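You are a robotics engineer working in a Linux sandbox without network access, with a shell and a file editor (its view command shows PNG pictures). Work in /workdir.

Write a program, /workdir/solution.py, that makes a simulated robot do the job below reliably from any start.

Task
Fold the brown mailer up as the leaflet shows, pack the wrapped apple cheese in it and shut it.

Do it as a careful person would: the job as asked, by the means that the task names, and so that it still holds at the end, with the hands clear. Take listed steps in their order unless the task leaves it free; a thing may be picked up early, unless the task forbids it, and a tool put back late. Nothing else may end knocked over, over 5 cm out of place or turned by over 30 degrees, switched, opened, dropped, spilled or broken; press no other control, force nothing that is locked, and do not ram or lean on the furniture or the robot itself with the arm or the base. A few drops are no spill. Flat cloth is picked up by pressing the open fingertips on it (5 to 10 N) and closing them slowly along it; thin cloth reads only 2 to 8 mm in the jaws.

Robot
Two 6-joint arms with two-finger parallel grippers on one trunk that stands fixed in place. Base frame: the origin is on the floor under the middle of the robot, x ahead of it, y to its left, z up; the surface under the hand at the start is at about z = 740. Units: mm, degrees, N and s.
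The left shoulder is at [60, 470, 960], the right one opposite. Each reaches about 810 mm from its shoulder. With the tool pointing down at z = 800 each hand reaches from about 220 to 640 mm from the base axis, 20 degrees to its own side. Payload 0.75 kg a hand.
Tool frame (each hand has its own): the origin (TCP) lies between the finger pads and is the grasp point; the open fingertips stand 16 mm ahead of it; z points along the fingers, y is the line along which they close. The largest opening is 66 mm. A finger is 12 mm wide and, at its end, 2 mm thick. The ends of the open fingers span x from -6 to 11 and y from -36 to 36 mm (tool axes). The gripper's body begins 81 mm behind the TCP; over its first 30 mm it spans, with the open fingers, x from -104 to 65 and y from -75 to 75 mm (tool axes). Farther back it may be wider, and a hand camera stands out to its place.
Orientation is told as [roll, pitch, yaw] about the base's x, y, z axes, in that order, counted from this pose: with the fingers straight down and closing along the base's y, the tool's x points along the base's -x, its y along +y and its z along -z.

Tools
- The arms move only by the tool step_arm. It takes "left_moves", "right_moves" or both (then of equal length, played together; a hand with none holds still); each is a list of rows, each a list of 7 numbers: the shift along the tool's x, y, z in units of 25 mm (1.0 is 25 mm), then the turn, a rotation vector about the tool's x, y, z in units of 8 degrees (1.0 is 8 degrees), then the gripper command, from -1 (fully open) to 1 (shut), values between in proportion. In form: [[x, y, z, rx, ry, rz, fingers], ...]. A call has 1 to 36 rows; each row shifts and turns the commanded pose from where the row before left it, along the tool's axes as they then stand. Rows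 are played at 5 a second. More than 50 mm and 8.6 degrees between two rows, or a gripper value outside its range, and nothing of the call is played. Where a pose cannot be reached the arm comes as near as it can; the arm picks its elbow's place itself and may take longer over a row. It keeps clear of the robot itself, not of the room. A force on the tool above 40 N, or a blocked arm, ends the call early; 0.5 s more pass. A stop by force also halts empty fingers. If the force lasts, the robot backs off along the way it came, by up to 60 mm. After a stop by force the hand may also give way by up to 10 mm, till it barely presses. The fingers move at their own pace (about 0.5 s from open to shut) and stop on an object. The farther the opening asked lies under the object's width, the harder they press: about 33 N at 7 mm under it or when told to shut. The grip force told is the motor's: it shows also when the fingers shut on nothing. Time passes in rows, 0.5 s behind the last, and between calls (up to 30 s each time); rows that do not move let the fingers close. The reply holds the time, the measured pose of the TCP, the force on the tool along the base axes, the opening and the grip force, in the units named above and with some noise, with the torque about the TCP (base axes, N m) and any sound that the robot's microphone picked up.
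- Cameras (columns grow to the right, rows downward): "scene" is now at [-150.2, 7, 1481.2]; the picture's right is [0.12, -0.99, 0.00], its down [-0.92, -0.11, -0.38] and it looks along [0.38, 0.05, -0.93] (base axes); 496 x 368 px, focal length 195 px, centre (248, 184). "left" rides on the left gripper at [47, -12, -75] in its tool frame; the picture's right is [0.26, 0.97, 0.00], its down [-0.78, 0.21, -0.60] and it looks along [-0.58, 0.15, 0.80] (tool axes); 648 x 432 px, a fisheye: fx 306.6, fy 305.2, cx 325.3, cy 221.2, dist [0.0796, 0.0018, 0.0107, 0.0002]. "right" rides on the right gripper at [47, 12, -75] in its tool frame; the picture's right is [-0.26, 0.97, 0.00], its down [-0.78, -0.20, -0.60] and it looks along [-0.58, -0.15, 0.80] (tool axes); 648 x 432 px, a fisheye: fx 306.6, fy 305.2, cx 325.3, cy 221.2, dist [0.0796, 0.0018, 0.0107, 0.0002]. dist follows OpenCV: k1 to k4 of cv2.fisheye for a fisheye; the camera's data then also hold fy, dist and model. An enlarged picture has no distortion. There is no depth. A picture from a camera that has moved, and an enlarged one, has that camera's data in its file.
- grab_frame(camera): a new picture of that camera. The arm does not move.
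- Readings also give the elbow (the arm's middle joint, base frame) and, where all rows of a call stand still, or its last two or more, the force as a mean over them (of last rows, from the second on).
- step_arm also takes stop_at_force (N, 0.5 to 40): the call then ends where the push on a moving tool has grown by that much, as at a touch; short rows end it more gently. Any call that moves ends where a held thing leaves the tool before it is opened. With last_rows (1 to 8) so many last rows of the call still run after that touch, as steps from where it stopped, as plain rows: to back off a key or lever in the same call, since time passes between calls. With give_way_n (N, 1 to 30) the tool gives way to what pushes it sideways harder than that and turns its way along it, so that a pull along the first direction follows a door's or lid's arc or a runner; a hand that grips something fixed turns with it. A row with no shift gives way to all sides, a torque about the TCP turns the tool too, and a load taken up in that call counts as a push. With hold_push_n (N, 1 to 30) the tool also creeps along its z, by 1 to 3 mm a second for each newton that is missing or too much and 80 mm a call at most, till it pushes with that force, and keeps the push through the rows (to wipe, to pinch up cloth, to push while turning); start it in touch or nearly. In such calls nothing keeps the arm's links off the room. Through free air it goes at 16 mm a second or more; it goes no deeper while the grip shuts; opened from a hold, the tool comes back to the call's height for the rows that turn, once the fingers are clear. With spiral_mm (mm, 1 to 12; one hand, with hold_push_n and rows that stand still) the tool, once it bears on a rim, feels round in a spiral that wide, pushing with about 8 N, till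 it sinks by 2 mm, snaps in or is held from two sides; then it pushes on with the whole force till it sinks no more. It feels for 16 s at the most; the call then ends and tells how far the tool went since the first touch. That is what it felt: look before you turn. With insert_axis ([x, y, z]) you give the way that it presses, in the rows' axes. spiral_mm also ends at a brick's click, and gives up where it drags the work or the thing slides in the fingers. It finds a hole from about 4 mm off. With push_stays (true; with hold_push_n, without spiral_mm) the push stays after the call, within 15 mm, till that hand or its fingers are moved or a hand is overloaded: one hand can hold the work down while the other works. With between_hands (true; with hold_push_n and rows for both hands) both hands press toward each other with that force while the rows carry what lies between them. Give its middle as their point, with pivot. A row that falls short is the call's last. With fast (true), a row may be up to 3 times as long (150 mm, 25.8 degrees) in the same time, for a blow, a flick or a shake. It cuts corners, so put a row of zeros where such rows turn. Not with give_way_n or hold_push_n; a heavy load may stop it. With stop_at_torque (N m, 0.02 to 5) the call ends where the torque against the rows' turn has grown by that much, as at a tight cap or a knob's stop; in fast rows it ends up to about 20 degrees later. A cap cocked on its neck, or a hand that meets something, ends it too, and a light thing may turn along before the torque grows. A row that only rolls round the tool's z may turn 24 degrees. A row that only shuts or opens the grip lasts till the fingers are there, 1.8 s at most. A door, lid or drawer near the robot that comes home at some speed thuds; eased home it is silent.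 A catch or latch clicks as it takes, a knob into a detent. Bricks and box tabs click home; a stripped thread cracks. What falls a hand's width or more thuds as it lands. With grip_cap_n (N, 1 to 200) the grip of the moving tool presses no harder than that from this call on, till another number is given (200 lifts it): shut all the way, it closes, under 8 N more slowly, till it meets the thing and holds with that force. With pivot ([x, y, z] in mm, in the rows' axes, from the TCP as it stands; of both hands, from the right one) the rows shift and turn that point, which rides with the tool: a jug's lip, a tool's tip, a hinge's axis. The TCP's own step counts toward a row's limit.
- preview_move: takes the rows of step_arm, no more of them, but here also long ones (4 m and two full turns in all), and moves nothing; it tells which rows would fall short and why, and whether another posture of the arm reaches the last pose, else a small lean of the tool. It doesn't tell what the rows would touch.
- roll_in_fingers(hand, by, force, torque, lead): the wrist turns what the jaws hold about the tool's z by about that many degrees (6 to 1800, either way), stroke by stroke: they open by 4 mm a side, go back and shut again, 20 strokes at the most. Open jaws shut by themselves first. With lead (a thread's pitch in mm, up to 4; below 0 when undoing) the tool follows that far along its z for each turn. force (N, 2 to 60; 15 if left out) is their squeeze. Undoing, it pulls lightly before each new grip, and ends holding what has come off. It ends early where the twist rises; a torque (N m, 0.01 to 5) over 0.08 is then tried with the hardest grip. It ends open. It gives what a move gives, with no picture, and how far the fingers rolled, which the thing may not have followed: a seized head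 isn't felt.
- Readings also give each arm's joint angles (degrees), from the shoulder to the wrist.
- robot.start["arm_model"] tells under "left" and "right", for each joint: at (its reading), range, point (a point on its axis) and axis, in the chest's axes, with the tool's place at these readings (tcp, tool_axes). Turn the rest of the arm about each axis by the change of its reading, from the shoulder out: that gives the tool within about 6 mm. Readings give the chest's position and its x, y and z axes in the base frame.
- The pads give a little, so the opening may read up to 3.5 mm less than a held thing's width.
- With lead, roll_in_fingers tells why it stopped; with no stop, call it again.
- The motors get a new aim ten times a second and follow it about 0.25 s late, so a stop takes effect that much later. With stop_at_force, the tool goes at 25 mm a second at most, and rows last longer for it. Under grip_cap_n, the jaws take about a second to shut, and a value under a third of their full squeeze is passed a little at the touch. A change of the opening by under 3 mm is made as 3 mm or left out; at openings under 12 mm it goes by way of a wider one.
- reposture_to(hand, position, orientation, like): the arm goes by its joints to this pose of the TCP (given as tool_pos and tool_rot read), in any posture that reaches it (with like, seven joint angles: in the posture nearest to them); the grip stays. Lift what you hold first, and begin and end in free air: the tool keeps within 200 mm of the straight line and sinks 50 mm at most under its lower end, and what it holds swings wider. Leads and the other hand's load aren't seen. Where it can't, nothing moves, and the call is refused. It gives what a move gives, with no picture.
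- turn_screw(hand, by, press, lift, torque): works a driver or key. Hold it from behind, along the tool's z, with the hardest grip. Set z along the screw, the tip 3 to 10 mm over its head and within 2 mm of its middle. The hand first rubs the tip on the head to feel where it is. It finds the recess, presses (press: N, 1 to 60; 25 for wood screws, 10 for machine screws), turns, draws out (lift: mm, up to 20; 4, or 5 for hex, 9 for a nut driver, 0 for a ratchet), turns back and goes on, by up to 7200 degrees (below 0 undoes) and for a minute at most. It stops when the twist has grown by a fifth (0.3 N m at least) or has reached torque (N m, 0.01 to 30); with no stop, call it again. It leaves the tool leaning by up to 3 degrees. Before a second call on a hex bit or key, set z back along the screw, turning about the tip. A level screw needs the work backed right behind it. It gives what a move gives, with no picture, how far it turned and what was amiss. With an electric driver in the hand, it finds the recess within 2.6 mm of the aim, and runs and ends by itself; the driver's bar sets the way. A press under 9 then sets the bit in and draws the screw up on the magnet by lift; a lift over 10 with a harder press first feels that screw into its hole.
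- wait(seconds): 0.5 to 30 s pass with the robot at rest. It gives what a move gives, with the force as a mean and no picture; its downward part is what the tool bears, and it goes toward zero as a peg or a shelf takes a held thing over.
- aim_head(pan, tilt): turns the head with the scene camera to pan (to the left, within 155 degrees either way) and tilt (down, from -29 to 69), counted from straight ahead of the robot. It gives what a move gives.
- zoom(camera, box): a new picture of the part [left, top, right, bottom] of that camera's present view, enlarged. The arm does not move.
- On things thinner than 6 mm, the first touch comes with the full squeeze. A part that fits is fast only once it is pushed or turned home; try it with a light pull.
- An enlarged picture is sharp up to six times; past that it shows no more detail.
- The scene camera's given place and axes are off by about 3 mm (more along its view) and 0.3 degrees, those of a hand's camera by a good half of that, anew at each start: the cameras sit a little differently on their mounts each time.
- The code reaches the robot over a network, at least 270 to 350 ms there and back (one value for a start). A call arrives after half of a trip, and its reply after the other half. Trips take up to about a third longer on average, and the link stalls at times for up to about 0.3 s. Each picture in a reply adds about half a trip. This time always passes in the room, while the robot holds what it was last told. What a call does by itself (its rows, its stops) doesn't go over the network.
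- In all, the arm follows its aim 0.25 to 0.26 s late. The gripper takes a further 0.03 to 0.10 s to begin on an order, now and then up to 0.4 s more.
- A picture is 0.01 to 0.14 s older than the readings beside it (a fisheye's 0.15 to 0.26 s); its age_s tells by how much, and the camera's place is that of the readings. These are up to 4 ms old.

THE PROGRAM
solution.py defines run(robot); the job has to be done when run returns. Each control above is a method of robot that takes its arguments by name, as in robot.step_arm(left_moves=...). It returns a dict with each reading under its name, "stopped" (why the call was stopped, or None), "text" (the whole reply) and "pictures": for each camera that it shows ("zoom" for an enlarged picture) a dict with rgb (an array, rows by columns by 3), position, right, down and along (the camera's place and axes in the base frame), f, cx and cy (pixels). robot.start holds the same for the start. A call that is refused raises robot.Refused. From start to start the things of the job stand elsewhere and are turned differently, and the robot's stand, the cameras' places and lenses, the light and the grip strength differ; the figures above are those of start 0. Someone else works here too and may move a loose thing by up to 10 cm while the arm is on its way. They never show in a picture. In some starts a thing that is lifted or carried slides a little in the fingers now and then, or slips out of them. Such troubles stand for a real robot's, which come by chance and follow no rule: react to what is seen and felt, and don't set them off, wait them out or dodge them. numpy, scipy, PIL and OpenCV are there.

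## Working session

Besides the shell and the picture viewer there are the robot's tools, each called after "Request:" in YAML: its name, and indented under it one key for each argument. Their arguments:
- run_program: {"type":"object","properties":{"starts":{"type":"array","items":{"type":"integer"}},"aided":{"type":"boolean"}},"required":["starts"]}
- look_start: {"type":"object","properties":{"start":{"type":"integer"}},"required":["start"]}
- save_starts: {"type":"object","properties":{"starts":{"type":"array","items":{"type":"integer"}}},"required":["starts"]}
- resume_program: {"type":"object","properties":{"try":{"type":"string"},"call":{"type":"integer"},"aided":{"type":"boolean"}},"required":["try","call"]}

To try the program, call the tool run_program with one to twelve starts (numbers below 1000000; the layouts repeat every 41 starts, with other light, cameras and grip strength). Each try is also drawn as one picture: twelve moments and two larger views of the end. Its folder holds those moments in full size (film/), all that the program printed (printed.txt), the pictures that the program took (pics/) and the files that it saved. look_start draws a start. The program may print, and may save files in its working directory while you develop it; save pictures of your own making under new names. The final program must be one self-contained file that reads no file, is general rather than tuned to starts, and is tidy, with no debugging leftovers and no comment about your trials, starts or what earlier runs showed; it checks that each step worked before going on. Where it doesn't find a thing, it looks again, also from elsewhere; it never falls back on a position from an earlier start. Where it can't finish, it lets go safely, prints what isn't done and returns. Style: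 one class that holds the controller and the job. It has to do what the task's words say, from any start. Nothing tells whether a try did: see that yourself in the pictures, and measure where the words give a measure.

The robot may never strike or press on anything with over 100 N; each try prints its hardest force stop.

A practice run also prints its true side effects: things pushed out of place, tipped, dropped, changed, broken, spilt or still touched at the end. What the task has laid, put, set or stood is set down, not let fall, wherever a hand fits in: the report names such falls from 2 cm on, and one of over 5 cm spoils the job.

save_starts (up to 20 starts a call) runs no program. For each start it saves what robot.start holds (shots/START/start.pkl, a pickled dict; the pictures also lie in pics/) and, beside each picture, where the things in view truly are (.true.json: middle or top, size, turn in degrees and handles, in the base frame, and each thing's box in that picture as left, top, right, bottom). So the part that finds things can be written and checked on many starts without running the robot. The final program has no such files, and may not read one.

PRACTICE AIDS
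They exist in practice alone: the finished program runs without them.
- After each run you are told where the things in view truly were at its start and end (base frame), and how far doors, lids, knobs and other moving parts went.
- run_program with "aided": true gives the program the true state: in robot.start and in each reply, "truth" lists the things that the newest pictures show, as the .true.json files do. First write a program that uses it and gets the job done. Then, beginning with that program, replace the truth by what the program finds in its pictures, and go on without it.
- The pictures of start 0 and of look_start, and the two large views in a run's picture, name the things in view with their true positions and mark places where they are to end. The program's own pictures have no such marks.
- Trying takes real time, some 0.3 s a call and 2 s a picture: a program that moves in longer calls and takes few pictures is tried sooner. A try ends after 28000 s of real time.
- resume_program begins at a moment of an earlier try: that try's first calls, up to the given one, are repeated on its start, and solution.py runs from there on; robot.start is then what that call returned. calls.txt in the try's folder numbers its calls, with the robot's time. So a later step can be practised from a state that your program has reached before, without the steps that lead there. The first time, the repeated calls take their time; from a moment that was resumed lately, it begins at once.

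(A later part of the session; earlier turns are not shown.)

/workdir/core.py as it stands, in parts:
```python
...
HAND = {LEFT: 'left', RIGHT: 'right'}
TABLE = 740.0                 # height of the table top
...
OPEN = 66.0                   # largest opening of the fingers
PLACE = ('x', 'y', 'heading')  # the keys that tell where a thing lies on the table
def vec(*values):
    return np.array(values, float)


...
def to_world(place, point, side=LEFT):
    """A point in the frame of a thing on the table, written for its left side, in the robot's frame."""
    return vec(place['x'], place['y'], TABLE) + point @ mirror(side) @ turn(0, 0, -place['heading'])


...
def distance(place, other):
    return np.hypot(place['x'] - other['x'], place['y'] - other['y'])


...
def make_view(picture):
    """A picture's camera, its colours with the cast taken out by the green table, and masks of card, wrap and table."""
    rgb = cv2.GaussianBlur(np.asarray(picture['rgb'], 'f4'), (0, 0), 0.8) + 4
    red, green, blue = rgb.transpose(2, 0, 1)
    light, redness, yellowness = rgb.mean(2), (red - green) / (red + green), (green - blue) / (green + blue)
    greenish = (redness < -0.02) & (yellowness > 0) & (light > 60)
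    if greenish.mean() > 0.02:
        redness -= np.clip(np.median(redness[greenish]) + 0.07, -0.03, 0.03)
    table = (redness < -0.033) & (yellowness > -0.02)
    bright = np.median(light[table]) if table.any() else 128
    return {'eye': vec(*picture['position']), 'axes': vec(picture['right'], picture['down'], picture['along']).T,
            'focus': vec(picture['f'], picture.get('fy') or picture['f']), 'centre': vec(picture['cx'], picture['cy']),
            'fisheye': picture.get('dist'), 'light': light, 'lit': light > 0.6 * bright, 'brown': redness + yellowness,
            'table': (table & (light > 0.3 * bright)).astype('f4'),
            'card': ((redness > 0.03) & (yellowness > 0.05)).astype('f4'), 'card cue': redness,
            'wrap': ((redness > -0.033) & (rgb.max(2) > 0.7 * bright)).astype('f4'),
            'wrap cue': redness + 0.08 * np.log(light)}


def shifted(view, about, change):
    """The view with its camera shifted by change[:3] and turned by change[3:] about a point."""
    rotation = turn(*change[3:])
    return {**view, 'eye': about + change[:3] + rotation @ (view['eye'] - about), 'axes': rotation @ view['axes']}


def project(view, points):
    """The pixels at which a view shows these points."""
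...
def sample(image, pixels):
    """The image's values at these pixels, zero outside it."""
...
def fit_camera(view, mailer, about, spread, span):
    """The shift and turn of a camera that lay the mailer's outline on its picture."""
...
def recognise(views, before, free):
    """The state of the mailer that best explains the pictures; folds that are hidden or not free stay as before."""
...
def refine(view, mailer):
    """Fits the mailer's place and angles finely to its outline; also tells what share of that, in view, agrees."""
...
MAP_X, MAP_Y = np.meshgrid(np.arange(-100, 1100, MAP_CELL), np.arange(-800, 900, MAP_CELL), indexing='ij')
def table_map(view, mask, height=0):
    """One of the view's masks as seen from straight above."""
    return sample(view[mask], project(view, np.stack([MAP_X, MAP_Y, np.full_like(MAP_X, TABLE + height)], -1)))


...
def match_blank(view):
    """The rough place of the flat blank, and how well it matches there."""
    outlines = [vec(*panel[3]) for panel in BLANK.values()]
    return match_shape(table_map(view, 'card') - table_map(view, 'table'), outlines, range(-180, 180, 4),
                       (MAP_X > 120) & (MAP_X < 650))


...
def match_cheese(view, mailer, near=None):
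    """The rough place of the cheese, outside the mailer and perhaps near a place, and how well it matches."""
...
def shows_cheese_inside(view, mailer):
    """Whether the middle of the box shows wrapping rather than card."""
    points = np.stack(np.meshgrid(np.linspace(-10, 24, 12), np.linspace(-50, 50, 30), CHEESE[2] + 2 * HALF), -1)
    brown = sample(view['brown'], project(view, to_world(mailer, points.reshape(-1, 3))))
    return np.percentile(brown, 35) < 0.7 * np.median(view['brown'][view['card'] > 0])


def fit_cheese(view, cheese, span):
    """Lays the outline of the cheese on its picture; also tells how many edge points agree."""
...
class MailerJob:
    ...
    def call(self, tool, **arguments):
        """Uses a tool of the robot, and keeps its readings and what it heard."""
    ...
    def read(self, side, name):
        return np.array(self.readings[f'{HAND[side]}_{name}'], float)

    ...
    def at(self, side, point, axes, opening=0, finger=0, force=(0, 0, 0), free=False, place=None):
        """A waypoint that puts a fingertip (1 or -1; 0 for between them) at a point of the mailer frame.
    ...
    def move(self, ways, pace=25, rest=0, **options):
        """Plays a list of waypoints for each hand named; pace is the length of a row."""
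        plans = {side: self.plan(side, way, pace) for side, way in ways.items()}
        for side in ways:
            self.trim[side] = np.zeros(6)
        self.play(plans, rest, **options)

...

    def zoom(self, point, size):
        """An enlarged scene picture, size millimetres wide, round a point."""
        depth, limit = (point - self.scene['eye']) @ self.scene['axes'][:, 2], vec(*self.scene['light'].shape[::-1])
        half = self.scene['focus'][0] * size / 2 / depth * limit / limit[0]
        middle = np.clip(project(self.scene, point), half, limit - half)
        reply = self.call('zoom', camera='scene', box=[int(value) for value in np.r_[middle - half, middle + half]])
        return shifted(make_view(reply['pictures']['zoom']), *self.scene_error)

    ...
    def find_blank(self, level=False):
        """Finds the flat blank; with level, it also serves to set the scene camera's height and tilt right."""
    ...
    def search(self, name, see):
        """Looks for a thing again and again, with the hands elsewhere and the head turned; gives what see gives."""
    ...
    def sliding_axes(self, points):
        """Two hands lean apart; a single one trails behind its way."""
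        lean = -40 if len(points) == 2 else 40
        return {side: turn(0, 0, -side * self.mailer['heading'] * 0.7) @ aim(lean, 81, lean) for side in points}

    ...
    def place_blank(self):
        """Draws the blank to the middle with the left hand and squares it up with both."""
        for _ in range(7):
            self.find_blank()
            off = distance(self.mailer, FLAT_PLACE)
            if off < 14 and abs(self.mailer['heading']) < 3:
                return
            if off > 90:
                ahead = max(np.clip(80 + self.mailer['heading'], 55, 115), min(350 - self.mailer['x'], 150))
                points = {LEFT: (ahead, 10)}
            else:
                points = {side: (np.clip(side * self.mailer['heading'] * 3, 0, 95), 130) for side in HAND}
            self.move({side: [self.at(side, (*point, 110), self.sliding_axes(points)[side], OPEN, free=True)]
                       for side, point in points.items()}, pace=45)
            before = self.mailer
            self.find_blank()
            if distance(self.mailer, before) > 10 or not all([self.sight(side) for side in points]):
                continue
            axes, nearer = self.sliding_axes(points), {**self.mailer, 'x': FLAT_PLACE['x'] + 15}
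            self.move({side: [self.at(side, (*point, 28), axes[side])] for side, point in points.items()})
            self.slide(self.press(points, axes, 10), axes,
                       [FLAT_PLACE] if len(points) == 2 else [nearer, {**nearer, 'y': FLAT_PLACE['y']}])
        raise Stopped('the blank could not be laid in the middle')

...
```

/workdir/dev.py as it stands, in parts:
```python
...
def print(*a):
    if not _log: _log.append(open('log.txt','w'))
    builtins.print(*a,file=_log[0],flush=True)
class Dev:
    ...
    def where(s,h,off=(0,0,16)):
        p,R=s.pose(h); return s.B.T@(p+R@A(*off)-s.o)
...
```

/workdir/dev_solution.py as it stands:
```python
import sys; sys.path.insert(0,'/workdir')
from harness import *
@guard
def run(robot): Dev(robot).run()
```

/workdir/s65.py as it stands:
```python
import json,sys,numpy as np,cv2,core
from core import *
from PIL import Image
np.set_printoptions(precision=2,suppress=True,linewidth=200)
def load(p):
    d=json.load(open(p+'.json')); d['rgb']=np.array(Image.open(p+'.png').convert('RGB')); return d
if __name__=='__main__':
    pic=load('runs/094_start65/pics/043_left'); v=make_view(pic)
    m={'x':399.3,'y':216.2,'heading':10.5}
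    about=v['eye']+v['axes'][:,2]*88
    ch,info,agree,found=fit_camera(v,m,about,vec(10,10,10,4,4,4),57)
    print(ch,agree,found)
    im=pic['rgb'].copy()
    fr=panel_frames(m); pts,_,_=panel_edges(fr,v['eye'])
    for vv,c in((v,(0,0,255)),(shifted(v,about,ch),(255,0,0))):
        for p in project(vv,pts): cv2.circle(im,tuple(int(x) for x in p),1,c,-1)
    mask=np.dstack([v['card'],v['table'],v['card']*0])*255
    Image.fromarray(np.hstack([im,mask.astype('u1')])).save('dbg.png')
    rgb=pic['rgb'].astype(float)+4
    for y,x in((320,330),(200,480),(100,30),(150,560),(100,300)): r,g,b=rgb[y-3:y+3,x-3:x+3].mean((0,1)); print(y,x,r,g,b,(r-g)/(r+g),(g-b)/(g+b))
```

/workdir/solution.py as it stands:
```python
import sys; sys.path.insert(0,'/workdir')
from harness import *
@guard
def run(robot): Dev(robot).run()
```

View /workdir/dbg.png

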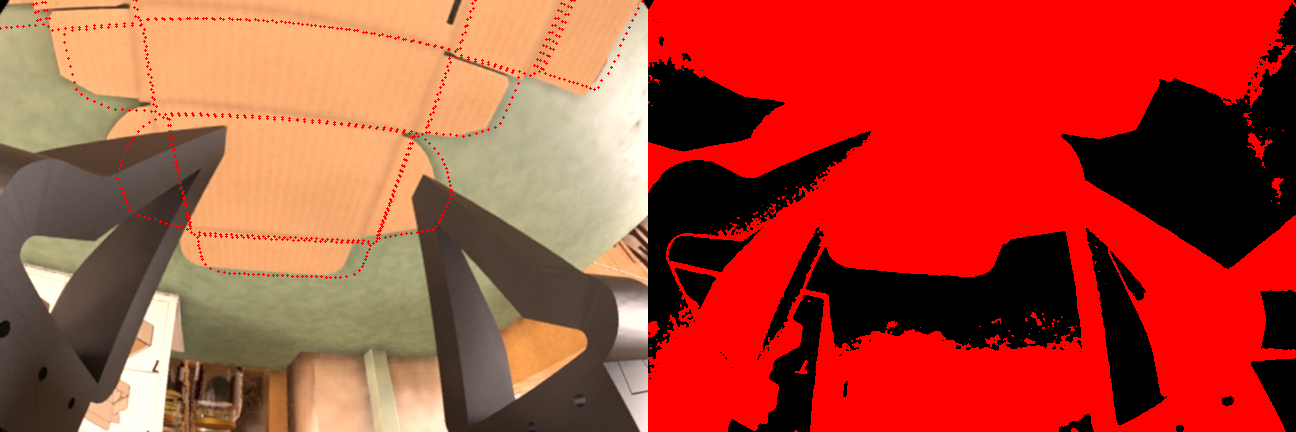

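```bash
cd /workdir && export OMP_NUM_THREADS=1 && sed -n 474,483p core.py && grep -n "make_view\|'brown'\|'lit'\|'light'\|'wrap\|'card" core.py | cut -c1-170 && cat > cast.py <<'E'
import glob,pickle,sys,numpy as np,cv2
from core import *
np.set_printoptions(precision=2,suppress=True,linewidth=200)
def colours(pic):
    v=make_view(pic); rgb=cv2.GaussianBlur(np.asarray(pic['rgb'],'f4'),(0,0),0.8)+4
    cells=np.stack([MAP_X,MAP_Y,np.full_like(MAP_X,TABLE)],-1)
    c=sample(rgb,project(v,cells)); ok=(MAP_X>200)&(MAP_X<620)&(abs(MAP_Y)<520)&(c.min(-1)>40)
    c=c[ok]; r,g,b=c.T; red=(r-g)/(r+g); yel=(g-b)/(g+b); gr=yel-red
    return red,yel,gr,c.mean(1)
if __name__=='__main__':
  out={}
  for d in sorted(glob.glob('shots/*'),key=lambda d:int(d.split('/')[1])):
    s=pickle.load(open(d+'/start.pkl','rb'))
    for cam,pic in s['pictures'].items():
        red,yel,gr,l=colours(pic)
        if len(red)<200: continue
        t=gr>np.percentile(gr,75); k=red>np.percentile(red,90)
        out.setdefault(cam,[]).append((int(d.split('/')[1]),np.median(red[t]),np.median(yel[t]),np.median(l[t]),np.median(red[k]),np.median(yel[k])))
  for cam,a in out.items():
    a=np.array(a); print(cam,len(a))
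    for i,n in enumerate(('table red','table yel','table light','card red','card yel')): print('  ',n,np.round(np.percentile(a[:,i+1],[0,5,25,50,75,95,100]),3).tolist())
E
python3 cast.py
```

```text
                                    [4 if name in PLACE else 1.5 for name in names], (5, 4, 4))
    pixels, outward = across(view, *edges(change))
    in_view = sample(view['card'] + view['table'], pixels + 5 * outward) > 0.5
    return changed(change), agree / max(in_view.sum(), 0.6 * len(pixels))


MAP_CELL = 4.0
MAP_X, MAP_Y = np.meshgrid(np.arange(-100, 1100, MAP_CELL), np.arange(-800, 900, MAP_CELL), indexing='ij')


256:def make_view(picture):
268:            'fisheye': picture.get('dist'), 'light': light, 'lit': light > 0.6 * bright, 'brown': redness + yellowness,
270:            'card': ((redness > 0.03) & (yellowness > 0.05)).astype('f4'), 'card cue': redness,
271:            'wrap': ((redness > -0.033) & (rgb.max(2) > 0.7 * bright)).astype('f4'),
272:            'wrap cue': redness + 0.08 * np.log(light)}
353:        offsets, found = find_rims(view, 'card', pixels, outward, reach)
377:    brown = view['brown'] / np.median(view['brown'][view['card'] > 0])
378:    area = view['card'] * (brown > 0.65) - np.maximum(view['table'], view['lit'] & (brown < 0.5))
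380:    cues = np.log(view['light']), 2.5 * view['card cue']
470:        offsets, found = find_rims(view, 'card', pixels, outward, reach)
476:    in_view = sample(view['card'] + view['table'], pixels + 5 * outward) > 0.5
509:    return match_shape(table_map(view, 'card') - table_map(view, 'table'), outlines, range(-180, 180, 4),
520:    evidence = table_map(view, 'wrap', CHEESE[2] / 2) - table_map(view, 'table', CHEESE[2] / 2)
532:    brown = sample(view['brown'], project(view, to_world(mailer, points.reshape(-1, 3))))
533:    return np.percentile(brown, 35) < 0.7 * np.median(view['brown'][view['card'] > 0])
557:        offsets, found = find_rims(view, 'wrap', pixels, outward, reach)
592:        self.scene = make_view(robot.start['pictures']['scene'])
779:        depth, limit = (point - self.scene['eye']) @ self.scene['axes'][:, 2], vec(*self.scene['light'].shape[::-1])
783:        return shifted(make_view(reply['pictures']['zoom']), *self.scene_error)
787:        self.scene = make_view(self.call('grab_frame', camera='scene')['pictures']['scene'])
882:        view = make_view(self.call('grab_frame', camera=HAND[side])['pictures'][HAND[side]])
scene 48
   table red [-0.123, -0.115, -0.09, -0.077, -0.063, -0.046, -0.035]
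   table yel [0.059, 0.079, 0.097, 0.111, 0.125, 0.14, 0.155]
   table light [92.819, 104.865, 114.257, 120.471, 136.19, 163.991, 181.027]
   card red [0.061, 0.067, 0.091, 0.104, 0.119, 0.128, 0.147]
   card yel [0.104, 0.13, 0.15, 0.162, 0.177, 0.192, 0.202]
right 48
   table red [-0.119, -0.099, -0.08, -0.073, -0.063, -0.043, -0.033]
   table yel [0.065, 0.071, 0.092, 0.103, 0.113, 0.129, 0.138]
   table light [123.572, 130.444, 144.351, 158.711, 170.935, 192.085, 216.552]
   card red [0.053, 0.075, 0.093, 0.102, 0.118, 0.138, 0.146]
   card yel [0.112, 0.119, 0.141, 0.152, 0.166, 0.184, 0.197]
left 48
   table red [-0.11, -0.106, -0.086, -0.071, -0.064, -0.045, -0.034]
   table yel [0.061, 0.068, 0.086, 0.098, 0.113, 0.128, 0.144]
   table light [100.861, 115.509, 131.321, 139.187, 156.134, 174.754, 178.689]
   card red [0.066, 0.068, 0.088, 0.1, 0.109, 0.119, 0.146]
   card yel [0.115, 0.125, 0.142, 0.157, 0.175, 0.184, 0.199]
```

```bash
cd /workdir && export OMP_NUM_THREADS=1 && cat > cast2.py <<'E'
from cast import *
from s65 import load
for r in sys.argv[1:]:
    for cam in('left','right','scene','zoom'):
        o=[]
        for f in sorted(glob.glob(f'runs/{r}/pics/*_{cam}.json'))[:9]:
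            red,yel,gr,l=colours(load(f[:-5]))
            if len(red)<200: continue
            t=gr>np.percentile(gr,85); o.append(f'{1000*np.median(red[t]):.0f}/{1000*np.median(yel[t]):.0f}/{np.median(l[t]):.0f}')
        print(r[4:],cam,*o)
E
python3 cast2.py 094_start65 094_start55 094_start81
```

```text
start65 left 12/149/127 18/139/165 18/139/155 18/140/141 18/139/160 18/139/161 18/139/156 18/139/154 18/139/153
start65 right -67/112/139 -74/118/112 -68/112/134
start65 scene -52/122/149 -51/120/153 -51/119/156 -52/118/153 -52/115/159 -52/115/160 -52/116/158 -52/116/159 -53/116/159
start65 zoom -61/121/134 -62/124/136 -60/120/135 -62/123/139 -62/120/139 -62/120/137 -62/120/138 -62/120/137 -62/120/137
start55 left -58/99/152 -60/100/160 -62/100/160 -62/99/152 -61/100/153 -64/104/139 -61/100/154
start55 right -72/105/148 -72/99/158 -75/102/151 -72/101/141 -74/101/148 -72/100/160 -81/111/121 -77/106/139 -73/100/147
start55 scene -82/108/111 -82/109/113 -82/109/119 -80/108/119 -82/109/118 -82/109/118 -80/108/115 -80/106/123 -80/106/120
start55 zoom -83/110/118 -84/111/118 -81/109/120 -85/111/120 -82/109/120 -81/108/118 -81/105/126 -81/106/121 -82/106/123
start81 left -74/95/140 -69/90/143 -75/92/144 -75/92/155 -74/92/142 -71/92/143 -77/99/137 -73/93/145
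start81 right -66/112/138 -65/110/149 -68/111/151 -66/109/158 -66/110/161 -66/109/161 -73/118/141 -71/115/151 -65/109/157
start81 scene -80/109/119 -80/109/123 -79/108/125 -77/109/120 -80/108/125 -80/108/125 -80/109/123 -79/108/126 -76/106/125
start81 zoom -81/110/118 -83/112/120 -80/110/121 -84/111/123 -81/110/123 -80/111/120 -82/109/122 -79/106/124 -79/106/125
```

Request:
save_starts:
  starts: [65,1000,1001,1002,1003,1004,1005,1006,1007,1008,1009,1010,1011,1012,1013,1014,1015,1016,1017,1018]

```text
shots/65: start.pkl, pics/000_scene.true.json, pics/000_right.true.json, pics/000_left.true.json
shots/1000: start.pkl, pics/000_scene.true.json, pics/000_right.true.json, pics/000_left.true.json
shots/1001: start.pkl, pics/000_scene.true.json, pics/000_right.true.json, pics/000_left.true.json
shots/1002: start.pkl, pics/000_scene.true.json, pics/000_right.true.json, pics/000_left.true.json
shots/1003: start.pkl, pics/000_scene.true.json, pics/000_right.true.json, pics/000_left.true.json
shots/1004: start.pkl, pics/000_scene.true.json, pics/000_right.true.json, pics/000_left.true.json
shots/1005: start.pkl, pics/000_scene.true.json, pics/000_right.true.json, pics/000_left.true.json
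shots/1006: start.pkl, pics/000_scene.true.json, pics/000_right.true.json, pics/000_left.true.json
shots/1007: start.pkl, pics/000_scene.true.json, pics/000_right.true.json, pics/000_left.true.json
shots/1008: start.pkl, pics/000_scene.true.json, pics/000_right.true.json, pics/000_left.true.json
shots/1009: start.pkl, pics/000_scene.true.json, pics/000_right.true.json, pics/000_left.true.json
shots/1010: start.pkl, pics/000_scene.true.json, pics/000_right.true.json, pics/000_left.true.json
shots/1011: start.pkl, pics/000_scene.true.json, pics/000_right.true.json, pics/000_left.true.json
shots/1012: start.pkl, pics/000_scene.true.json, pics/000_right.true.json, pics/000_left.true.json
shots/1013: start.pkl, pics/000_scene.true.json, pics/000_right.true.json, pics/000_left.true.json
shots/1014: start.pkl, pics/000_scene.true.json, pics/000_right.true.json, pics/000_left.true.json
shots/1015: start.pkl, pics/000_scene.true.json, pics/000_right.true.json, pics/000_left.true.json
shots/1016: start.pkl, pics/000_scene.true.json, pics/000_right.true.json, pics/000_left.true.json
shots/1017: start.pkl, pics/000_scene.true.json, pics/000_right.true.json, pics/000_left.true.json
shots/1018: start.pkl, pics/000_scene.true.json, pics/000_right.true.json, pics/000_left.true.json
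```

```bash
cd /workdir && ls shots | wc -l && cmp core.py core_v7.py && echo same
```

```text
68
same
```

Request:
save_starts:
  starts: [1019,1020,1021,1022,1023,1024,1025,1026,1027,1028,1029,1030,1031,1032,1033,1034,1035,1036,1037,1038]

```text
shots/1019: start.pkl, pics/000_scene.true.json, pics/000_right.true.json, pics/000_left.true.json
shots/1020: start.pkl, pics/000_scene.true.json, pics/000_right.true.json, pics/000_left.true.json
shots/1021: start.pkl, pics/000_scene.true.json, pics/000_right.true.json, pics/000_left.true.json
shots/1022: start.pkl, pics/000_scene.true.json, pics/000_right.true.json, pics/000_left.true.json
shots/1023: start.pkl, pics/000_scene.true.json, pics/000_right.true.json, pics/000_left.true.json
shots/1024: start.pkl, pics/000_scene.true.json, pics/000_right.true.json, pics/000_left.true.json
shots/1025: start.pkl, pics/000_scene.true.json, pics/000_right.true.json, pics/000_left.true.json
shots/1026: start.pkl, pics/000_scene.true.json, pics/000_right.true.json, pics/000_left.true.json
shots/1027: start.pkl, pics/000_scene.true.json, pics/000_right.true.json, pics/000_left.true.json
shots/1028: start.pkl, pics/000_scene.true.json, pics/000_right.true.json, pics/000_left.true.json
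shots/1029: start.pkl, pics/000_scene.true.json, pics/000_right.true.json, pics/000_left.true.json
shots/1030: start.pkl, pics/000_scene.true.json, pics/000_right.true.json, pics/000_left.true.json
shots/1031: start.pkl, pics/000_scene.true.json, pics/000_right.true.json, pics/000_left.true.json
shots/1032: start.pkl, pics/000_scene.true.json, pics/000_right.true.json, pics/000_left.true.json
shots/1033: start.pkl, pics/000_scene.true.json, pics/000_right.true.json, pics/000_left.true.json
shots/1034: start.pkl, pics/000_scene.true.json, pics/000_right.true.json, pics/000_left.true.json
shots/1035: start.pkl, pics/000_scene.true.json, pics/000_right.true.json, pics/000_left.true.json
shots/1036: start.pkl, pics/000_scene.true.json, pics/000_right.true.json, pics/000_left.true.json
shots/1037: start.pkl, pics/000_scene.true.json, pics/000_right.true.json, pics/000_left.true.json
shots/1038: start.pkl, pics/000_scene.true.json, pics/000_right.true.json, pics/000_left.true.json
```

Request:
save_starts:
  starts: [1039,1040,1041,1042,1043,1044,1045,1046,1047,1048,1049,1050,1051,1052,1053,1054,1055,1056,1057,1058]

```text
shots/1039: start.pkl, pics/000_scene.true.json, pics/000_right.true.json, pics/000_left.true.json
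shots/1040: start.pkl, pics/000_scene.true.json, pics/000_right.true.json, pics/000_left.true.json
shots/1041: start.pkl, pics/000_scene.true.json, pics/000_right.true.json, pics/000_left.true.json
shots/1042: start.pkl, pics/000_scene.true.json, pics/000_right.true.json, pics/000_left.true.json
shots/1043: start.pkl, pics/000_scene.true.json, pics/000_right.true.json, pics/000_left.true.json
shots/1044: start.pkl, pics/000_scene.true.json, pics/000_right.true.json, pics/000_left.true.json
shots/1045: start.pkl, pics/000_scene.true.json, pics/000_right.true.json, pics/000_left.true.json
shots/1046: start.pkl, pics/000_scene.true.json, pics/000_right.true.json, pics/000_left.true.json
shots/1047: start.pkl, pics/000_scene.true.json, pics/000_right.true.json, pics/000_left.true.json
shots/1048: start.pkl, pics/000_scene.true.json, pics/000_right.true.json, pics/000_left.true.json
shots/1049: start.pkl, pics/000_scene.true.json, pics/000_right.true.json, pics/000_left.true.json
shots/1050: start.pkl, pics/000_scene.true.json, pics/000_right.true.json, pics/000_left.true.json
shots/1051: start.pkl, pics/000_scene.true.json, pics/000_right.true.json, pics/000_left.true.json
shots/1052: start.pkl, pics/000_scene.true.json, pics/000_right.true.json, pics/000_left.true.json
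shots/1053: start.pkl, pics/000_scene.true.json, pics/000_right.true.json, pics/000_left.true.json
shots/1054: start.pkl, pics/000_scene.true.json, pics/000_right.true.json, pics/000_left.true.json
shots/1055: start.pkl, pics/000_scene.true.json, pics/000_right.true.json, pics/000_left.true.json
shots/1056: start.pkl, pics/000_scene.true.json, pics/000_right.true.json, pics/000_left.true.json
shots/1057: start.pkl, pics/000_scene.true.json, pics/000_right.true.json, pics/000_left.true.json
shots/1058: start.pkl, pics/000_scene.true.json, pics/000_right.true.json, pics/000_left.true.json
```

```bash
cd /workdir && export OMP_NUM_THREADS=1 && cat > cast3.py <<'E'
from cast import *
from PIL import Image
a=[];keys=[]
for d in sorted(glob.glob('shots/*'),key=lambda d:int(d.split('/')[1])):
    s=pickle.load(open(d+'/start.pkl','rb'))
    for cam,pic in s['pictures'].items():
        red,yel,gr,l=colours(pic); t=gr>np.percentile(gr,75); k=red>np.percentile(red,90)
        g=cv2.cvtColor(np.asarray(pic['rgb']),cv2.COLOR_RGB2GRAY).astype('f4')
        noise=np.median(abs(g-cv2.GaussianBlur(g,(0,0),1)))
        a.append((np.median(red[t]),np.median(yel[t]),np.median(l[t]),np.median(red[k])-np.median(red[t]),np.median(gr[t]),noise,(np.asarray(pic['rgb']).max(2)>250).mean())); keys.append(d[6:]+cam[0])
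a=np.array(a)
for i,n in enumerate(('table red','table yel','table light','card-table red','greenness','noise','saturated')):
    o=a[:,i].argsort(); print(n,'sd %.3f'%a[:,i].std(),'med %.3f'%np.median(a[:,i]),*[f'{keys[j]}:{a[j,i]:.3f}' for j in o[:4]],'...',*[f'{keys[j]}:{a[j,i]:.3f}' for j in o[-4:]])
print(np.corrcoef(a[:,0],a[:,1])[0,1],len(a))
E
python3 cast3.py
```

```text
table red sd 0.019 med -0.074 1022l:-0.131 1021s:-0.123 22s:-0.123 24s:-0.120 ... 45l:-0.034 41r:-0.033 1051r:0.000 65l:0.015
table yel sd 0.018 med 0.106 1022l:0.054 1039l:0.056 1026l:0.056 8s:0.059 ... 42l:0.144 65l:0.145 42s:0.148 41s:0.155
table light sd 23.155 med 143.285 1025s:89.607 43s:92.819 43l:100.861 1036s:102.544 ... 1028r:207.114 6r:212.652 1017r:216.193 20r:216.552
card-table red sd 0.011 med 0.175 1051r:0.133 20r:0.134 1010r:0.136 10r:0.137 ... 1001r:0.207 1034r:0.210 1030r:0.216 5r:0.217
greenness sd 0.017 med 0.177 9l:0.118 1051r:0.119 65l:0.124 1049l:0.132 ... 1036s:0.214 1021s:0.215 28s:0.219 1025s:0.228
noise sd 0.321 med 0.940 31r:0.502 1005r:0.504 34l:0.508 1001l:0.517 ... 1001s:1.826 13s:1.861 33s:1.932 26s:2.018
saturated sd 0.058 med 0.021 12l:0.000 14r:0.000 15l:0.000 1038l:0.000 ... 1017r:0.277 1019r:0.283 6r:0.320 20r:0.360
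0.5754518910884091 324
```

```bash
cd /workdir && export OMP_NUM_THREADS=1 && python3 - <<'E'
s=open('core.py').read()
def rep(a,b):
    global s
    assert s.count(a)==1,(a,s.count(a))
    s=s.replace(a,b)
rep('''def make_view(picture):
    """A picture's camera, its colours with the cast taken out by the green table, and masks of card, wrap and table."""
    rgb = cv2.GaussianBlur(np.asarray(picture['rgb'], 'f4'), (0, 0), 0.8) + 4
''','''TABLE_COLOUR = vec(0.862, 1, 0.808)    # red, green and blue of the table top


def colour_gains(picture):
    """The factors that take a camera's colour cast out, judged by the greenest of what it shows on the table."""
    colours = table_map(make_view(picture), 'rgb')[(MAP_X > 200) & (MAP_X < 620) & (abs(MAP_Y) < 520)]
    colours = colours[colours.min(1) > 40]
    if len(colours) < 200:
        return np.ones(3)
    ratios = colours[:, 1:2] / colours
    greenness = ratios.prod(1)
    return TABLE_COLOUR * np.median(ratios[greenness >= np.percentile(greenness, 75)], 0)


def make_view(picture, gains=1):
    """A picture's camera, its colours with the cast taken out, and masks of card, wrap and table."""
    rgb = cv2.GaussianBlur(np.asarray(picture['rgb'], 'f4'), (0, 0), 0.8) + 4
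    burnt_out = np.clip((rgb - 246) / 8, 0, 1)
    rgb = np.minimum(rgb * np.maximum(gains, burnt_out), 259).astype('f4')
''')
rep("""            'table': (table & (light > 0.3 * bright)).astype('f4'),
""","""            'rgb': rgb, 'table': (table & (light > 0.3 * bright)).astype('f4'),
""")
rep("""        self.scene = make_view(robot.start['pictures']['scene'])
""","""        self.gains = {camera: colour_gains(picture) for camera, picture in robot.start['pictures'].items()}
        self.scene = make_view(robot.start['pictures']['scene'], self.gains['scene'])
""")
rep("""        return shifted(make_view(reply['pictures']['zoom']), *self.scene_error)
""","""        return shifted(make_view(reply['pictures']['zoom'], self.gains['scene']), *self.scene_error)
""")
rep("""    def zoom(self, point, size):
""","""    def grab(self, camera):
        return make_view(self.call('grab_frame', camera=camera)['pictures'][camera], self.gains[camera])

    def zoom(self, point, size):
""")
rep("""        self.scene = make_view(self.call('grab_frame', camera='scene')['pictures']['scene'])
""","""        self.scene = self.grab('scene')
""")
rep("""        view = make_view(self.call('grab_frame', camera=HAND[side])['pictures'][HAND[side]])
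""","""        view = self.grab(HAND[side])
""")
open('core.py','w').write(s)
E
cat > wb.py <<'E'
# hand sightings and scene finds from logged runs, plain and with made-up casts
import glob,sys,re,numpy as np,cv2,core
from core import *
from s65 import load
np.set_printoptions(precision=2,suppress=True,linewidth=200)
def tint(p,g): return {**p,'rgb':np.clip(np.asarray(p['rgb'],'f4')*np.where(np.asarray(p['rgb'])>251,np.maximum(g,1),g),0,255).round().astype('u1')}
CASTS=[(1,1,1),(1.22,1,.9),(.82,1,1.2),(1.15,1,1.15),(.88,1,.85)]
for r in sys.argv[1:]:
    txt=open(r+'/log.txt').read()
    name='calibrate' if '== calibrate' in txt else 'place_blank'
    n,x,y,h=re.search(r'== %s: call (\d+) t \S+ (\S+) (\S+) (\S+)'%name,txt).groups(); m=dict(zip(PLACE,map(float,(x,y,h)))); n=int(n)
    out=[]
    for cam in('left','right'):
        fs=[f[:-5] for f in sorted(glob.glob(f'{r}/pics/*_{cam}.json')) if 30<int(f.split('/')[-1][:3])<n][-5::2]
        if not fs: continue
        first=load(f'{r}/pics/000_{cam}'); res=[]
        for k,g in enumerate([None]+CASTS):
            gains=1 if g is None else colour_gains(tint(first,g)); row=[]
            for f in fs:
                v=make_view(load(f) if g is None else tint(load(f),g),gains)
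                ch,info,agree,found=fit_camera(v,m,v['eye']+v['axes'][:,2]*88,vec(10,10,10,4,4,4),57); row.append((agree,found,*ch))
            res.append(row)
        res=np.array(res)
        out.append(cam[0]+' agree '+'/'.join(str(int(a)) for a in res[:,:,0].min(1))+' dev '+'/'.join(f'{d:.1f}' for d in abs(res[:,:,2:5]-res[1,:,2:5]).max((1,2))))
    print(r[9:],' | '.join(out),flush=True)
E
python3 wb.py runs/094_start* runs/089_start*
```

```text
start53 l agree 2/2/3/2/2/2 dev 0.1/0.0/1.1/0.3/1.2/0.3 | r agree 19/21/16/23/23/18 dev 1.6/0.0/3.3/2.5/2.3/7.0
start55 l agree 11/11/12/12/11/12 dev 0.4/0.0/2.4/0.2/0.7/0.4 | r agree 17/17/16/16/14/15 dev 0.2/0.0/0.8/0.4/0.9/0.4
start65 l agree 0/135/129/136/127/139 dev 6.4/0.0/3.0/0.3/3.5/0.9
start70 l agree 0/0/0/0/0/0 dev 0.1/0.0/0.8/0.1/1.5/0.1 | r agree 10/11/8/11/11/9 dev 1.0/0.0/7.0/4.3/1.1/9.5
start78 l agree 5/5/6/5/6/5 dev 0.1/0.0/1.1/0.1/0.2/0.1 | r agree 139/139/134/139/139/139 dev 0.0/0.0/1.9/0.1/0.1/0.0
start81 l agree 0/0/0/4/0/0 dev 0.1/0.0/1.2/4.8/0.1/0.0 | r agree 144/145/128/144/134/144 dev 0.1/0.0/0.7/0.0/2.6/0.1
start37 l agree 6/6/8/6/6/6 dev 0.1/0.0/7.7/0.1/0.8/0.1 | r agree 20/21/25/20/22/18 dev 4.7/0.0/5.6/0.2/0.9/1.2
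start38 l agree 1/1/1/1/2/2 dev 0.1/0.0/1.0/0.3/1.1/3.7 | r agree 154/155/149/155/147/156 dev 0.0/0.0/1.5/0.0/0.9/0.1
start40 l agree 0/0/0/0/0/0 dev 0.0/0.0/0.1/0.1/0.0/0.1 | r agree 151/152/152/153/152/152 dev 0.1/0.0/0.0/0.1/0.1/0.1
start41 l agree 2/2/2/2/2/2 dev 0.2/0.0/1.5/0.2/0.1/0.2 | r agree 142/143/137/144/137/145 dev 0.1/0.0/1.2/0.3/1.5/0.1
start43 l agree 1/1/1/1/1/1 dev 0.1/0.0/0.2/0.3/0.2/0.1 | r agree 28/26/26/25/26/26 dev 7.6/0.0/1.0/0.4/0.4/0.3
start48 l agree 138/136/122/137/134/137 dev 0.1/0.0/0.4/0.1/0.1/0.1 | r agree 27/29/28/30/31/28 dev 0.3/0.0/1.7/0.4/3.9/0.4
```

```bash
cd /workdir && export OMP_NUM_THREADS=1 && python3 - <<'E'
s=open('core.py').read()
a=s.index('def make_view'); b=s.index('def shifted')
s=s[:a]+'''def make_view(picture, gains=1):
    """A picture's camera, its colours with the cast taken out, and masks of card, wrap and table."""
    def excess(image, channel):
        return (image[..., channel] - image[..., channel + 1]) / (image[..., channel] + image[..., channel + 1])

    raw = cv2.GaussianBlur(np.asarray(picture['rgb'], 'f4'), (0, 0), 0.8) + 4
    burnt_out = np.clip((raw - 246) / 8, 0, 1)
    rgb = np.minimum(raw * np.maximum(gains, burnt_out), 259).astype('f4')
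    light, redness, yellowness = rgb.mean(2), excess(rgb, 0), excess(rgb, 1)
    greenish = (redness < -0.02) & (yellowness > 0) & (light > 60)
    if greenish.mean() > 0.02:
        redness -= np.clip(np.median(redness[greenish]) + 0.07, -0.03, 0.03)
    table = (redness < -0.033) & (yellowness > -0.02)
    bright = np.median(light[table]) if table.any() else 128
    return {'eye': vec(*picture['position']), 'axes': vec(picture['right'], picture['down'], picture['along']).T,
            'focus': vec(picture['f'], picture.get('fy') or picture['f']), 'centre': vec(picture['cx'], picture['cy']),
            'fisheye': picture.get('dist'), 'light': light, 'lit': light > 0.6 * bright, 'brown': redness + yellowness,
            'rgb': rgb, 'table': (table & (light > 0.3 * bright)).astype('f4'),
            'card': ((redness > 0.03) & (yellowness > 0.05)).astype('f4'), 'card cue': excess(raw, 0),
            'wrap': ((redness > -0.033) & (rgb.max(2) > 0.7 * bright)).astype('f4'),
            'wrap cue': redness + 0.08 * np.log(light)}


'''+s[b:]
open('core.py','w').write(s)
E
ls runs/094_start53/pics/*_left.png | head -12 | xargs -n1 basename | tr '\n' ' '; grep "==" runs/094_start53/log.txt | head -5; ls runs/094_start53/pics | wc -l
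sed -i "s/if 30<int(f.split('\/')\[-1\]\[:3\])<n\]\[-5::2\]/if n0<int(f.split('\/')[-1][:3])<=n+2][-3:]/; s/^    out=\[\]/    out=[]; n0=30 if name!='calibrate' else int(re.findall(r'== place_blank: call (\\\\d+)',txt)[-1])+2/" wb.py; python3 wb.py runs/094_start* runs/089_start*
```

```text
000_left.png 041_left.png 064_left.png 083_left.png 088_left.png 093_left.png 098_left.png 103_left.png == get_ready: call 9 t 11.8 249.4 247.0 -16.1
== clear_cheese: call 29 t 50.7 250.3 242.8 -16.1
== place_blank: call 67 t 103.9 302.1 39.0 -2.8
== calibrate: call 97 t 142.9 301.6 38.9 -2.8
== crease_inner_wall: call 113 t 179.1 300.9 37.1 -2.8
196
start53 l agree 115/115/116/114/116/115 dev 0.0/0.0/0.1/0.1/0.1/0.1 | r agree 117/117/117/116/117/116 dev 0.0/0.0/0.3/0.1/0.2/0.1
start55 l agree 115/115/115/116/116/115 dev 0.0/0.0/0.1/0.1/0.1/0.1 | r agree 116/116/116/116/115/116 dev 0.1/0.0/0.1/0.1/0.1/0.1
start65 l agree 0/136/119/138/126/139 dev 4.8/0.0/1.1/1.6/0.7/1.4
start70 l agree 136/135/136/135/138/135 dev 0.1/0.0/0.1/0.1/0.1/0.1 | r agree 138/139/140/138/139/139 dev 0.1/0.0/0.4/0.2/0.2/0.1
start78 l agree 136/136/134/136/136/134 dev 0.1/0.0/0.2/0.1/0.1/0.1 | r agree 139/139/139/139/139/139 dev 0.1/0.0/0.1/0.1/0.1/0.1
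start81 l agree 113/113/114/113/113/113 dev 0.0/0.0/0.1/0.1/0.1/0.1 | r agree 115/115/115/114/116/115 dev 0.0/0.0/0.2/0.1/0.1/0.1
start37 l agree 117/117/117/118/117/117 dev 0.0/0.0/0.2/0.1/0.1/0.1 | r agree 116/115/114/114/115/115 dev 0.1/0.0/0.1/0.0/0.1/0.1
start38 l agree 115/115/114/115/115/115 dev 0.0/0.0/0.4/0.8/0.3/0.5 | r agree 120/120/120/118/120/118 dev 0.0/0.0/0.1/0.0/0.1/0.1
start40 l agree 116/116/115/115/115/115 dev 0.1/0.0/0.1/0.0/0.1/0.1 | r agree 118/118/118/117/118/118 dev 0.1/0.0/0.1/0.0/0.1/0.1
start41 l agree 116/116/115/116/117/116 dev 0.1/0.0/0.2/0.1/0.1/0.0 | r agree 113/113/105/108/114/112 dev 0.1/0.0/0.8/0.6/0.5/0.6
start43 l agree 117/117/117/117/117/117 dev 0.0/0.0/0.2/0.2/0.1/0.2 | r agree 120/120/121/122/121/121 dev 0.1/0.0/0.6/0.3/0.1/0.1
start48 l agree 115/115/114/114/113/115 dev 0.0/0.0/0.5/0.1/0.3/0.1 | r agree 140/141/138/141/140/140 dev 0.0/0.0/0.5/0.1/0.1/0.1
```

```bash
cd /workdir && export OMP_NUM_THREADS=1 && python3 - <<'E'
s=open('core.py').read()
def rep(a,b):
    global s
    assert s.count(a)==1,(a,s.count(a))
    s=s.replace(a,b)
rep('''        for _ in range(7):
            self.find_blank()
            off =''','''        misses = 0
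        for _ in range(7):
            self.find_blank()
            off =''')
rep('''            self.move({side: [self.at(side, (*point, 110), self.sliding_axes(points)[side], OPEN, free=True)]
                       for side, point in points.items()}, pace=45)
''','''            height = 110 + 30 * (misses % 3)
            self.move({side: [self.at(side, (*point, height), self.sliding_axes(points)[side], OPEN, free=True)]
                       for side, point in points.items()}, pace=45)
''')
rep('''for side in points]):
                continue
''','''for side in points]):
                misses += 1
                continue
''')
open('core.py','w').write(s)
E
cat > wb2.py <<'E'
import glob,sys,re,pickle,numpy as np,cv2,core
from core import *
from s65 import load
def tint(p,g): return {**p,'rgb':np.clip(np.asarray(p['rgb'],'f4')*np.where(np.asarray(p['rgb'])>251,np.maximum(g,1),g),0,255).round().astype('u1')}
CASTS=[None,(1,1,1),(1.22,1,.9),(.82,1,1.2),(1.15,1,1.15),(.88,1,.85)]
for r in sys.argv[1:]:
    first=load(f'{r}/pics/000_scene'); o=[]
    looks=sorted(glob.glob(r+'/look*.pkl'),key=lambda f:int(re.findall(r'\d+',f)[-1]))[::2]
    for g in CASTS:
        gains=1 if g is None else colour_gains(tint(first,g)); V=lambda p:make_view(p if g is None else tint(p,g),gains)
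        v=V(load(f'{r}/pics/005_scene')); m,sc=match_blank(v); c,cs=match_cheese(v,m)
        z=V(load(f'{r}/pics/006_zoom')); ch,_,ag,_=fit_camera(z,m,to_world(m,(0,0,0)),vec(12,12,6,.3,.3,4),14)
        c2,ca=fit_cheese(V(load(f'{r}/pics/008_zoom')),c,24)
        res=[];inside=[]
        for f in looks:
            pic,err,prev,true,free,others=pickle.load(open(f,'rb')); v=shifted(V(pic),*err)
            seen,a=refine(v,recognise([v,*others],prev,free)); res.append((a,max(abs(seen.get(k,0)-true.get(k,0)) for k in free if k in true and 'wing' not in k) if free else 0,seen['x'],seen['y']))
            if seen.get('lid',0)<15 and true.get('left outer',0)>85: inside.append(int(shows_cheese_inside(v,seen)))
        res=np.array(res)
        if g is None: ref=res; rc=c2
        o.append(f"{sc:.2f},{cs:.2f},{ag},{ca},d{distance(c2,rc):.1f} a{res[:,0].min():.2f} e{res[:,1].max():.0f} p{abs(res[:,2:]-ref[:,2:]).max():.1f} {''.join(map(str,inside))}")
    print(r[9:],' | '.join(o),flush=True)
E
(timeout 560 python3 wb2.py runs/094_start53 runs/094_start70 runs/089_start41 > o1.txt 2>&1 &  timeout 560 python3 wb2.py runs/094_start55 runs/094_start81 runs/089_start43 > o2.txt 2>&1; wait); cat o1.txt o2.txt
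```

```text
start53 0.64,0.72,215,85,d0.0 a0.77 e4 p0.0 1 | 0.64,0.72,215,85,d0.0 a0.77 e4 p0.1 1 | 0.64,0.68,215,67,d1.3 a0.77 e4 p0.1 1 | 0.64,0.72,213,85,d0.1 a0.79 e4 p0.1 1 | 0.64,0.70,214,75,d4.7 a0.76 e4 p0.1 1 | 0.64,0.72,213,85,d0.0 a0.77 e4 p0.2 1
start70 0.86,0.87,317,111,d0.0 a0.85 e3 p0.0 1 | 0.86,0.87,317,113,d0.0 a0.84 e3 p0.1 1 | 0.86,0.74,317,103,d0.4 a0.83 e3 p0.0 1 | 0.86,0.88,316,109,d0.1 a0.84 e3 p0.1 1 | 0.86,0.86,317,104,d0.4 a0.84 e3 p0.1 1 | 0.86,0.88,317,111,d0.0 a0.85 e3 p0.1 1
start55 0.77,0.80,280,118,d0.0 a0.87 e4 p0.0 01 | 0.77,0.80,280,118,d0.0 a0.87 e4 p0.0 01 | 0.77,0.75,279,82,d0.3 a0.87 e4 p0.1 01 | 0.76,0.80,280,117,d0.0 a0.87 e4 p0.1 01 | 0.76,0.80,280,84,d0.1 a0.87 e4 p0.1 01 | 0.77,0.80,279,116,d0.0 a0.86 e4 p0.1 01
start81 0.83,0.81,314,117,d0.0 a0.94 e5 p0.0 0 | 0.83,0.80,314,117,d0.0 a0.94 e5 p0.1 0 | 0.83,0.72,314,101,d0.5 a0.93 e5 p0.1 0 | 0.83,0.80,313,118,d0.1 a0.92 e5 p0.1 0 | 0.83,0.79,315,105,d0.3 a0.93 e6 p0.1 0 | 0.83,0.80,316,118,d0.0 a0.93 e5 p0.2 0
```

```bash
cd /workdir && grep -n "seen cheese\|==" runs/094_start81/log.txt | cut -c1-110 | sed -n '1,4p;14,30p'; grep -n "seen cheese" runs/094_start55/log.txt | cut -c1-110; sed -n '/^def match_cheese/,/^def shows/p' core.py; grep -n "^SEARCH_POSES\|^STANDBY\|^GAZE" -A1 core.py; ls runs/094_start81/pics | tail -8 | tr '\n' ' '
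```

```text
2:  seen cheese True {'x': 418.1, 'y': -223.3, 'heading': -3.9}
3:== get_ready: call 9 t 11.8 382.9 160.2 3.4
11:== clear_cheese: call 29 t 46.9 383.0 160.3 3.5
25:== place_blank: call 65 t 95.8 299.2 32.9 1.8
151:== fold_ears: call 312 t 621.7 404.1 18.2 2.2
178:  seen cheese False {'x': 590.9, 'y': -311.7, 'heading': -0.5}
179:== fold_ears: call 359 t 712.7 406.4 16.7 2.3
210:  seen cheese False {'x': 591.4, 'y': -312.1, 'heading': -0.3}
211:== fold_side_wall: call 422 t 841.5 403.5 17.4 3.1
247:  seen cheese False {'x': 591.6, 'y': -312.2, 'heading': -0.3}
248:== fold_side_wall: call 491 t 977.1 403.8 21.9 3.0
258:== pack_cheese: call 511 t 1019.0 397.2 19.8 2.3
273:== fold_wings: call 529 t 1063.8 398.3 23.1 2.1
281:== crease_tuck: call 542 t 1100.0 399.8 24.4 2.1
292:== shut_lid: call 565 t 1154.1 399.7 24.5 2.1
2:  seen cheese True {'x': 424.1, 'y': -273.2, 'heading': 2.7}
247:  seen cheese False {'x': 591.7, 'y': -311.1, 'heading': -0.2}
def match_cheese(view, mailer, near=None):
    """The rough place of the cheese, outside the mailer and perhaps near a place, and how well it matches."""
    outline = vec((1, 1), (1, -1), (-1, -1), (-1, 1)) * (CHEESE[:2] + 8) / 2
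    evidence = table_map(view, 'wrap', CHEESE[2] / 2) - table_map(view, 'table', CHEESE[2] / 2)
    cells = np.stack([MAP_X.ravel(), MAP_Y.ravel(), np.full(MAP_X.size, TABLE + CHEESE[2] / 2)], 1)
    evidence[first_hits(panel_frames(mailer), view['eye'], cells)[0].reshape(MAP_X.shape) >= 0] = -0.5
    allowed = (MAP_X > 180) & (MAP_X < 760) & (MAP_Y > -650) & (MAP_Y < 250)
    if near:
        allowed &= np.hypot(MAP_X - near['x'], MAP_Y - near['y']) < 140
    return match_shape(evidence, [outline], range(-90, 90, 5), allowed)


def shows_cheese_inside(view, mailer):
587:GAZE = {'pan': 5, 'tilt': 60}
588-MAILER_SHIFTS = (0, 0, 0), (45, 0, 0), (-45, 0, 0), (0, 45, 0), (0, -45, 0), (0, 0, 18), (0, 0, -18)
589:SEARCH_POSES = ((280, 470, 200), -15), ((200, 650, 200), -35), ((330, 250, 260), 25)      # hands and head's pan
590:STANDBY = (0, 270, 120), aim(-90, 60, -90)
591-CHEESE_HOLD = 10.0            # height of the fingertips on the cheese
578_right.json 578_right.png 580_zoom.json 580_zoom.png 602_right.json 602_right.png 604_zoom.json 604_zoom.png 
```

```bash
cd /workdir && export OMP_NUM_THREADS=1 && cp core.py core_v8.py && cp dev_solution.py solution.py && timeout 400 python3 dr.py 304 {} 400 2>&1 | tail -4; awk 'length>120' core.py | wc -l
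```

```text
shut_lid () 113 rows q5min [41. 36.] |q4,q6|max [144.  91.] 
The mailer is folded and shut, with the cheese in it.
Not done: the tabs of the left wall were not heard to click home.
Not done: the tabs of the right wall were not heard to click home.
0
```

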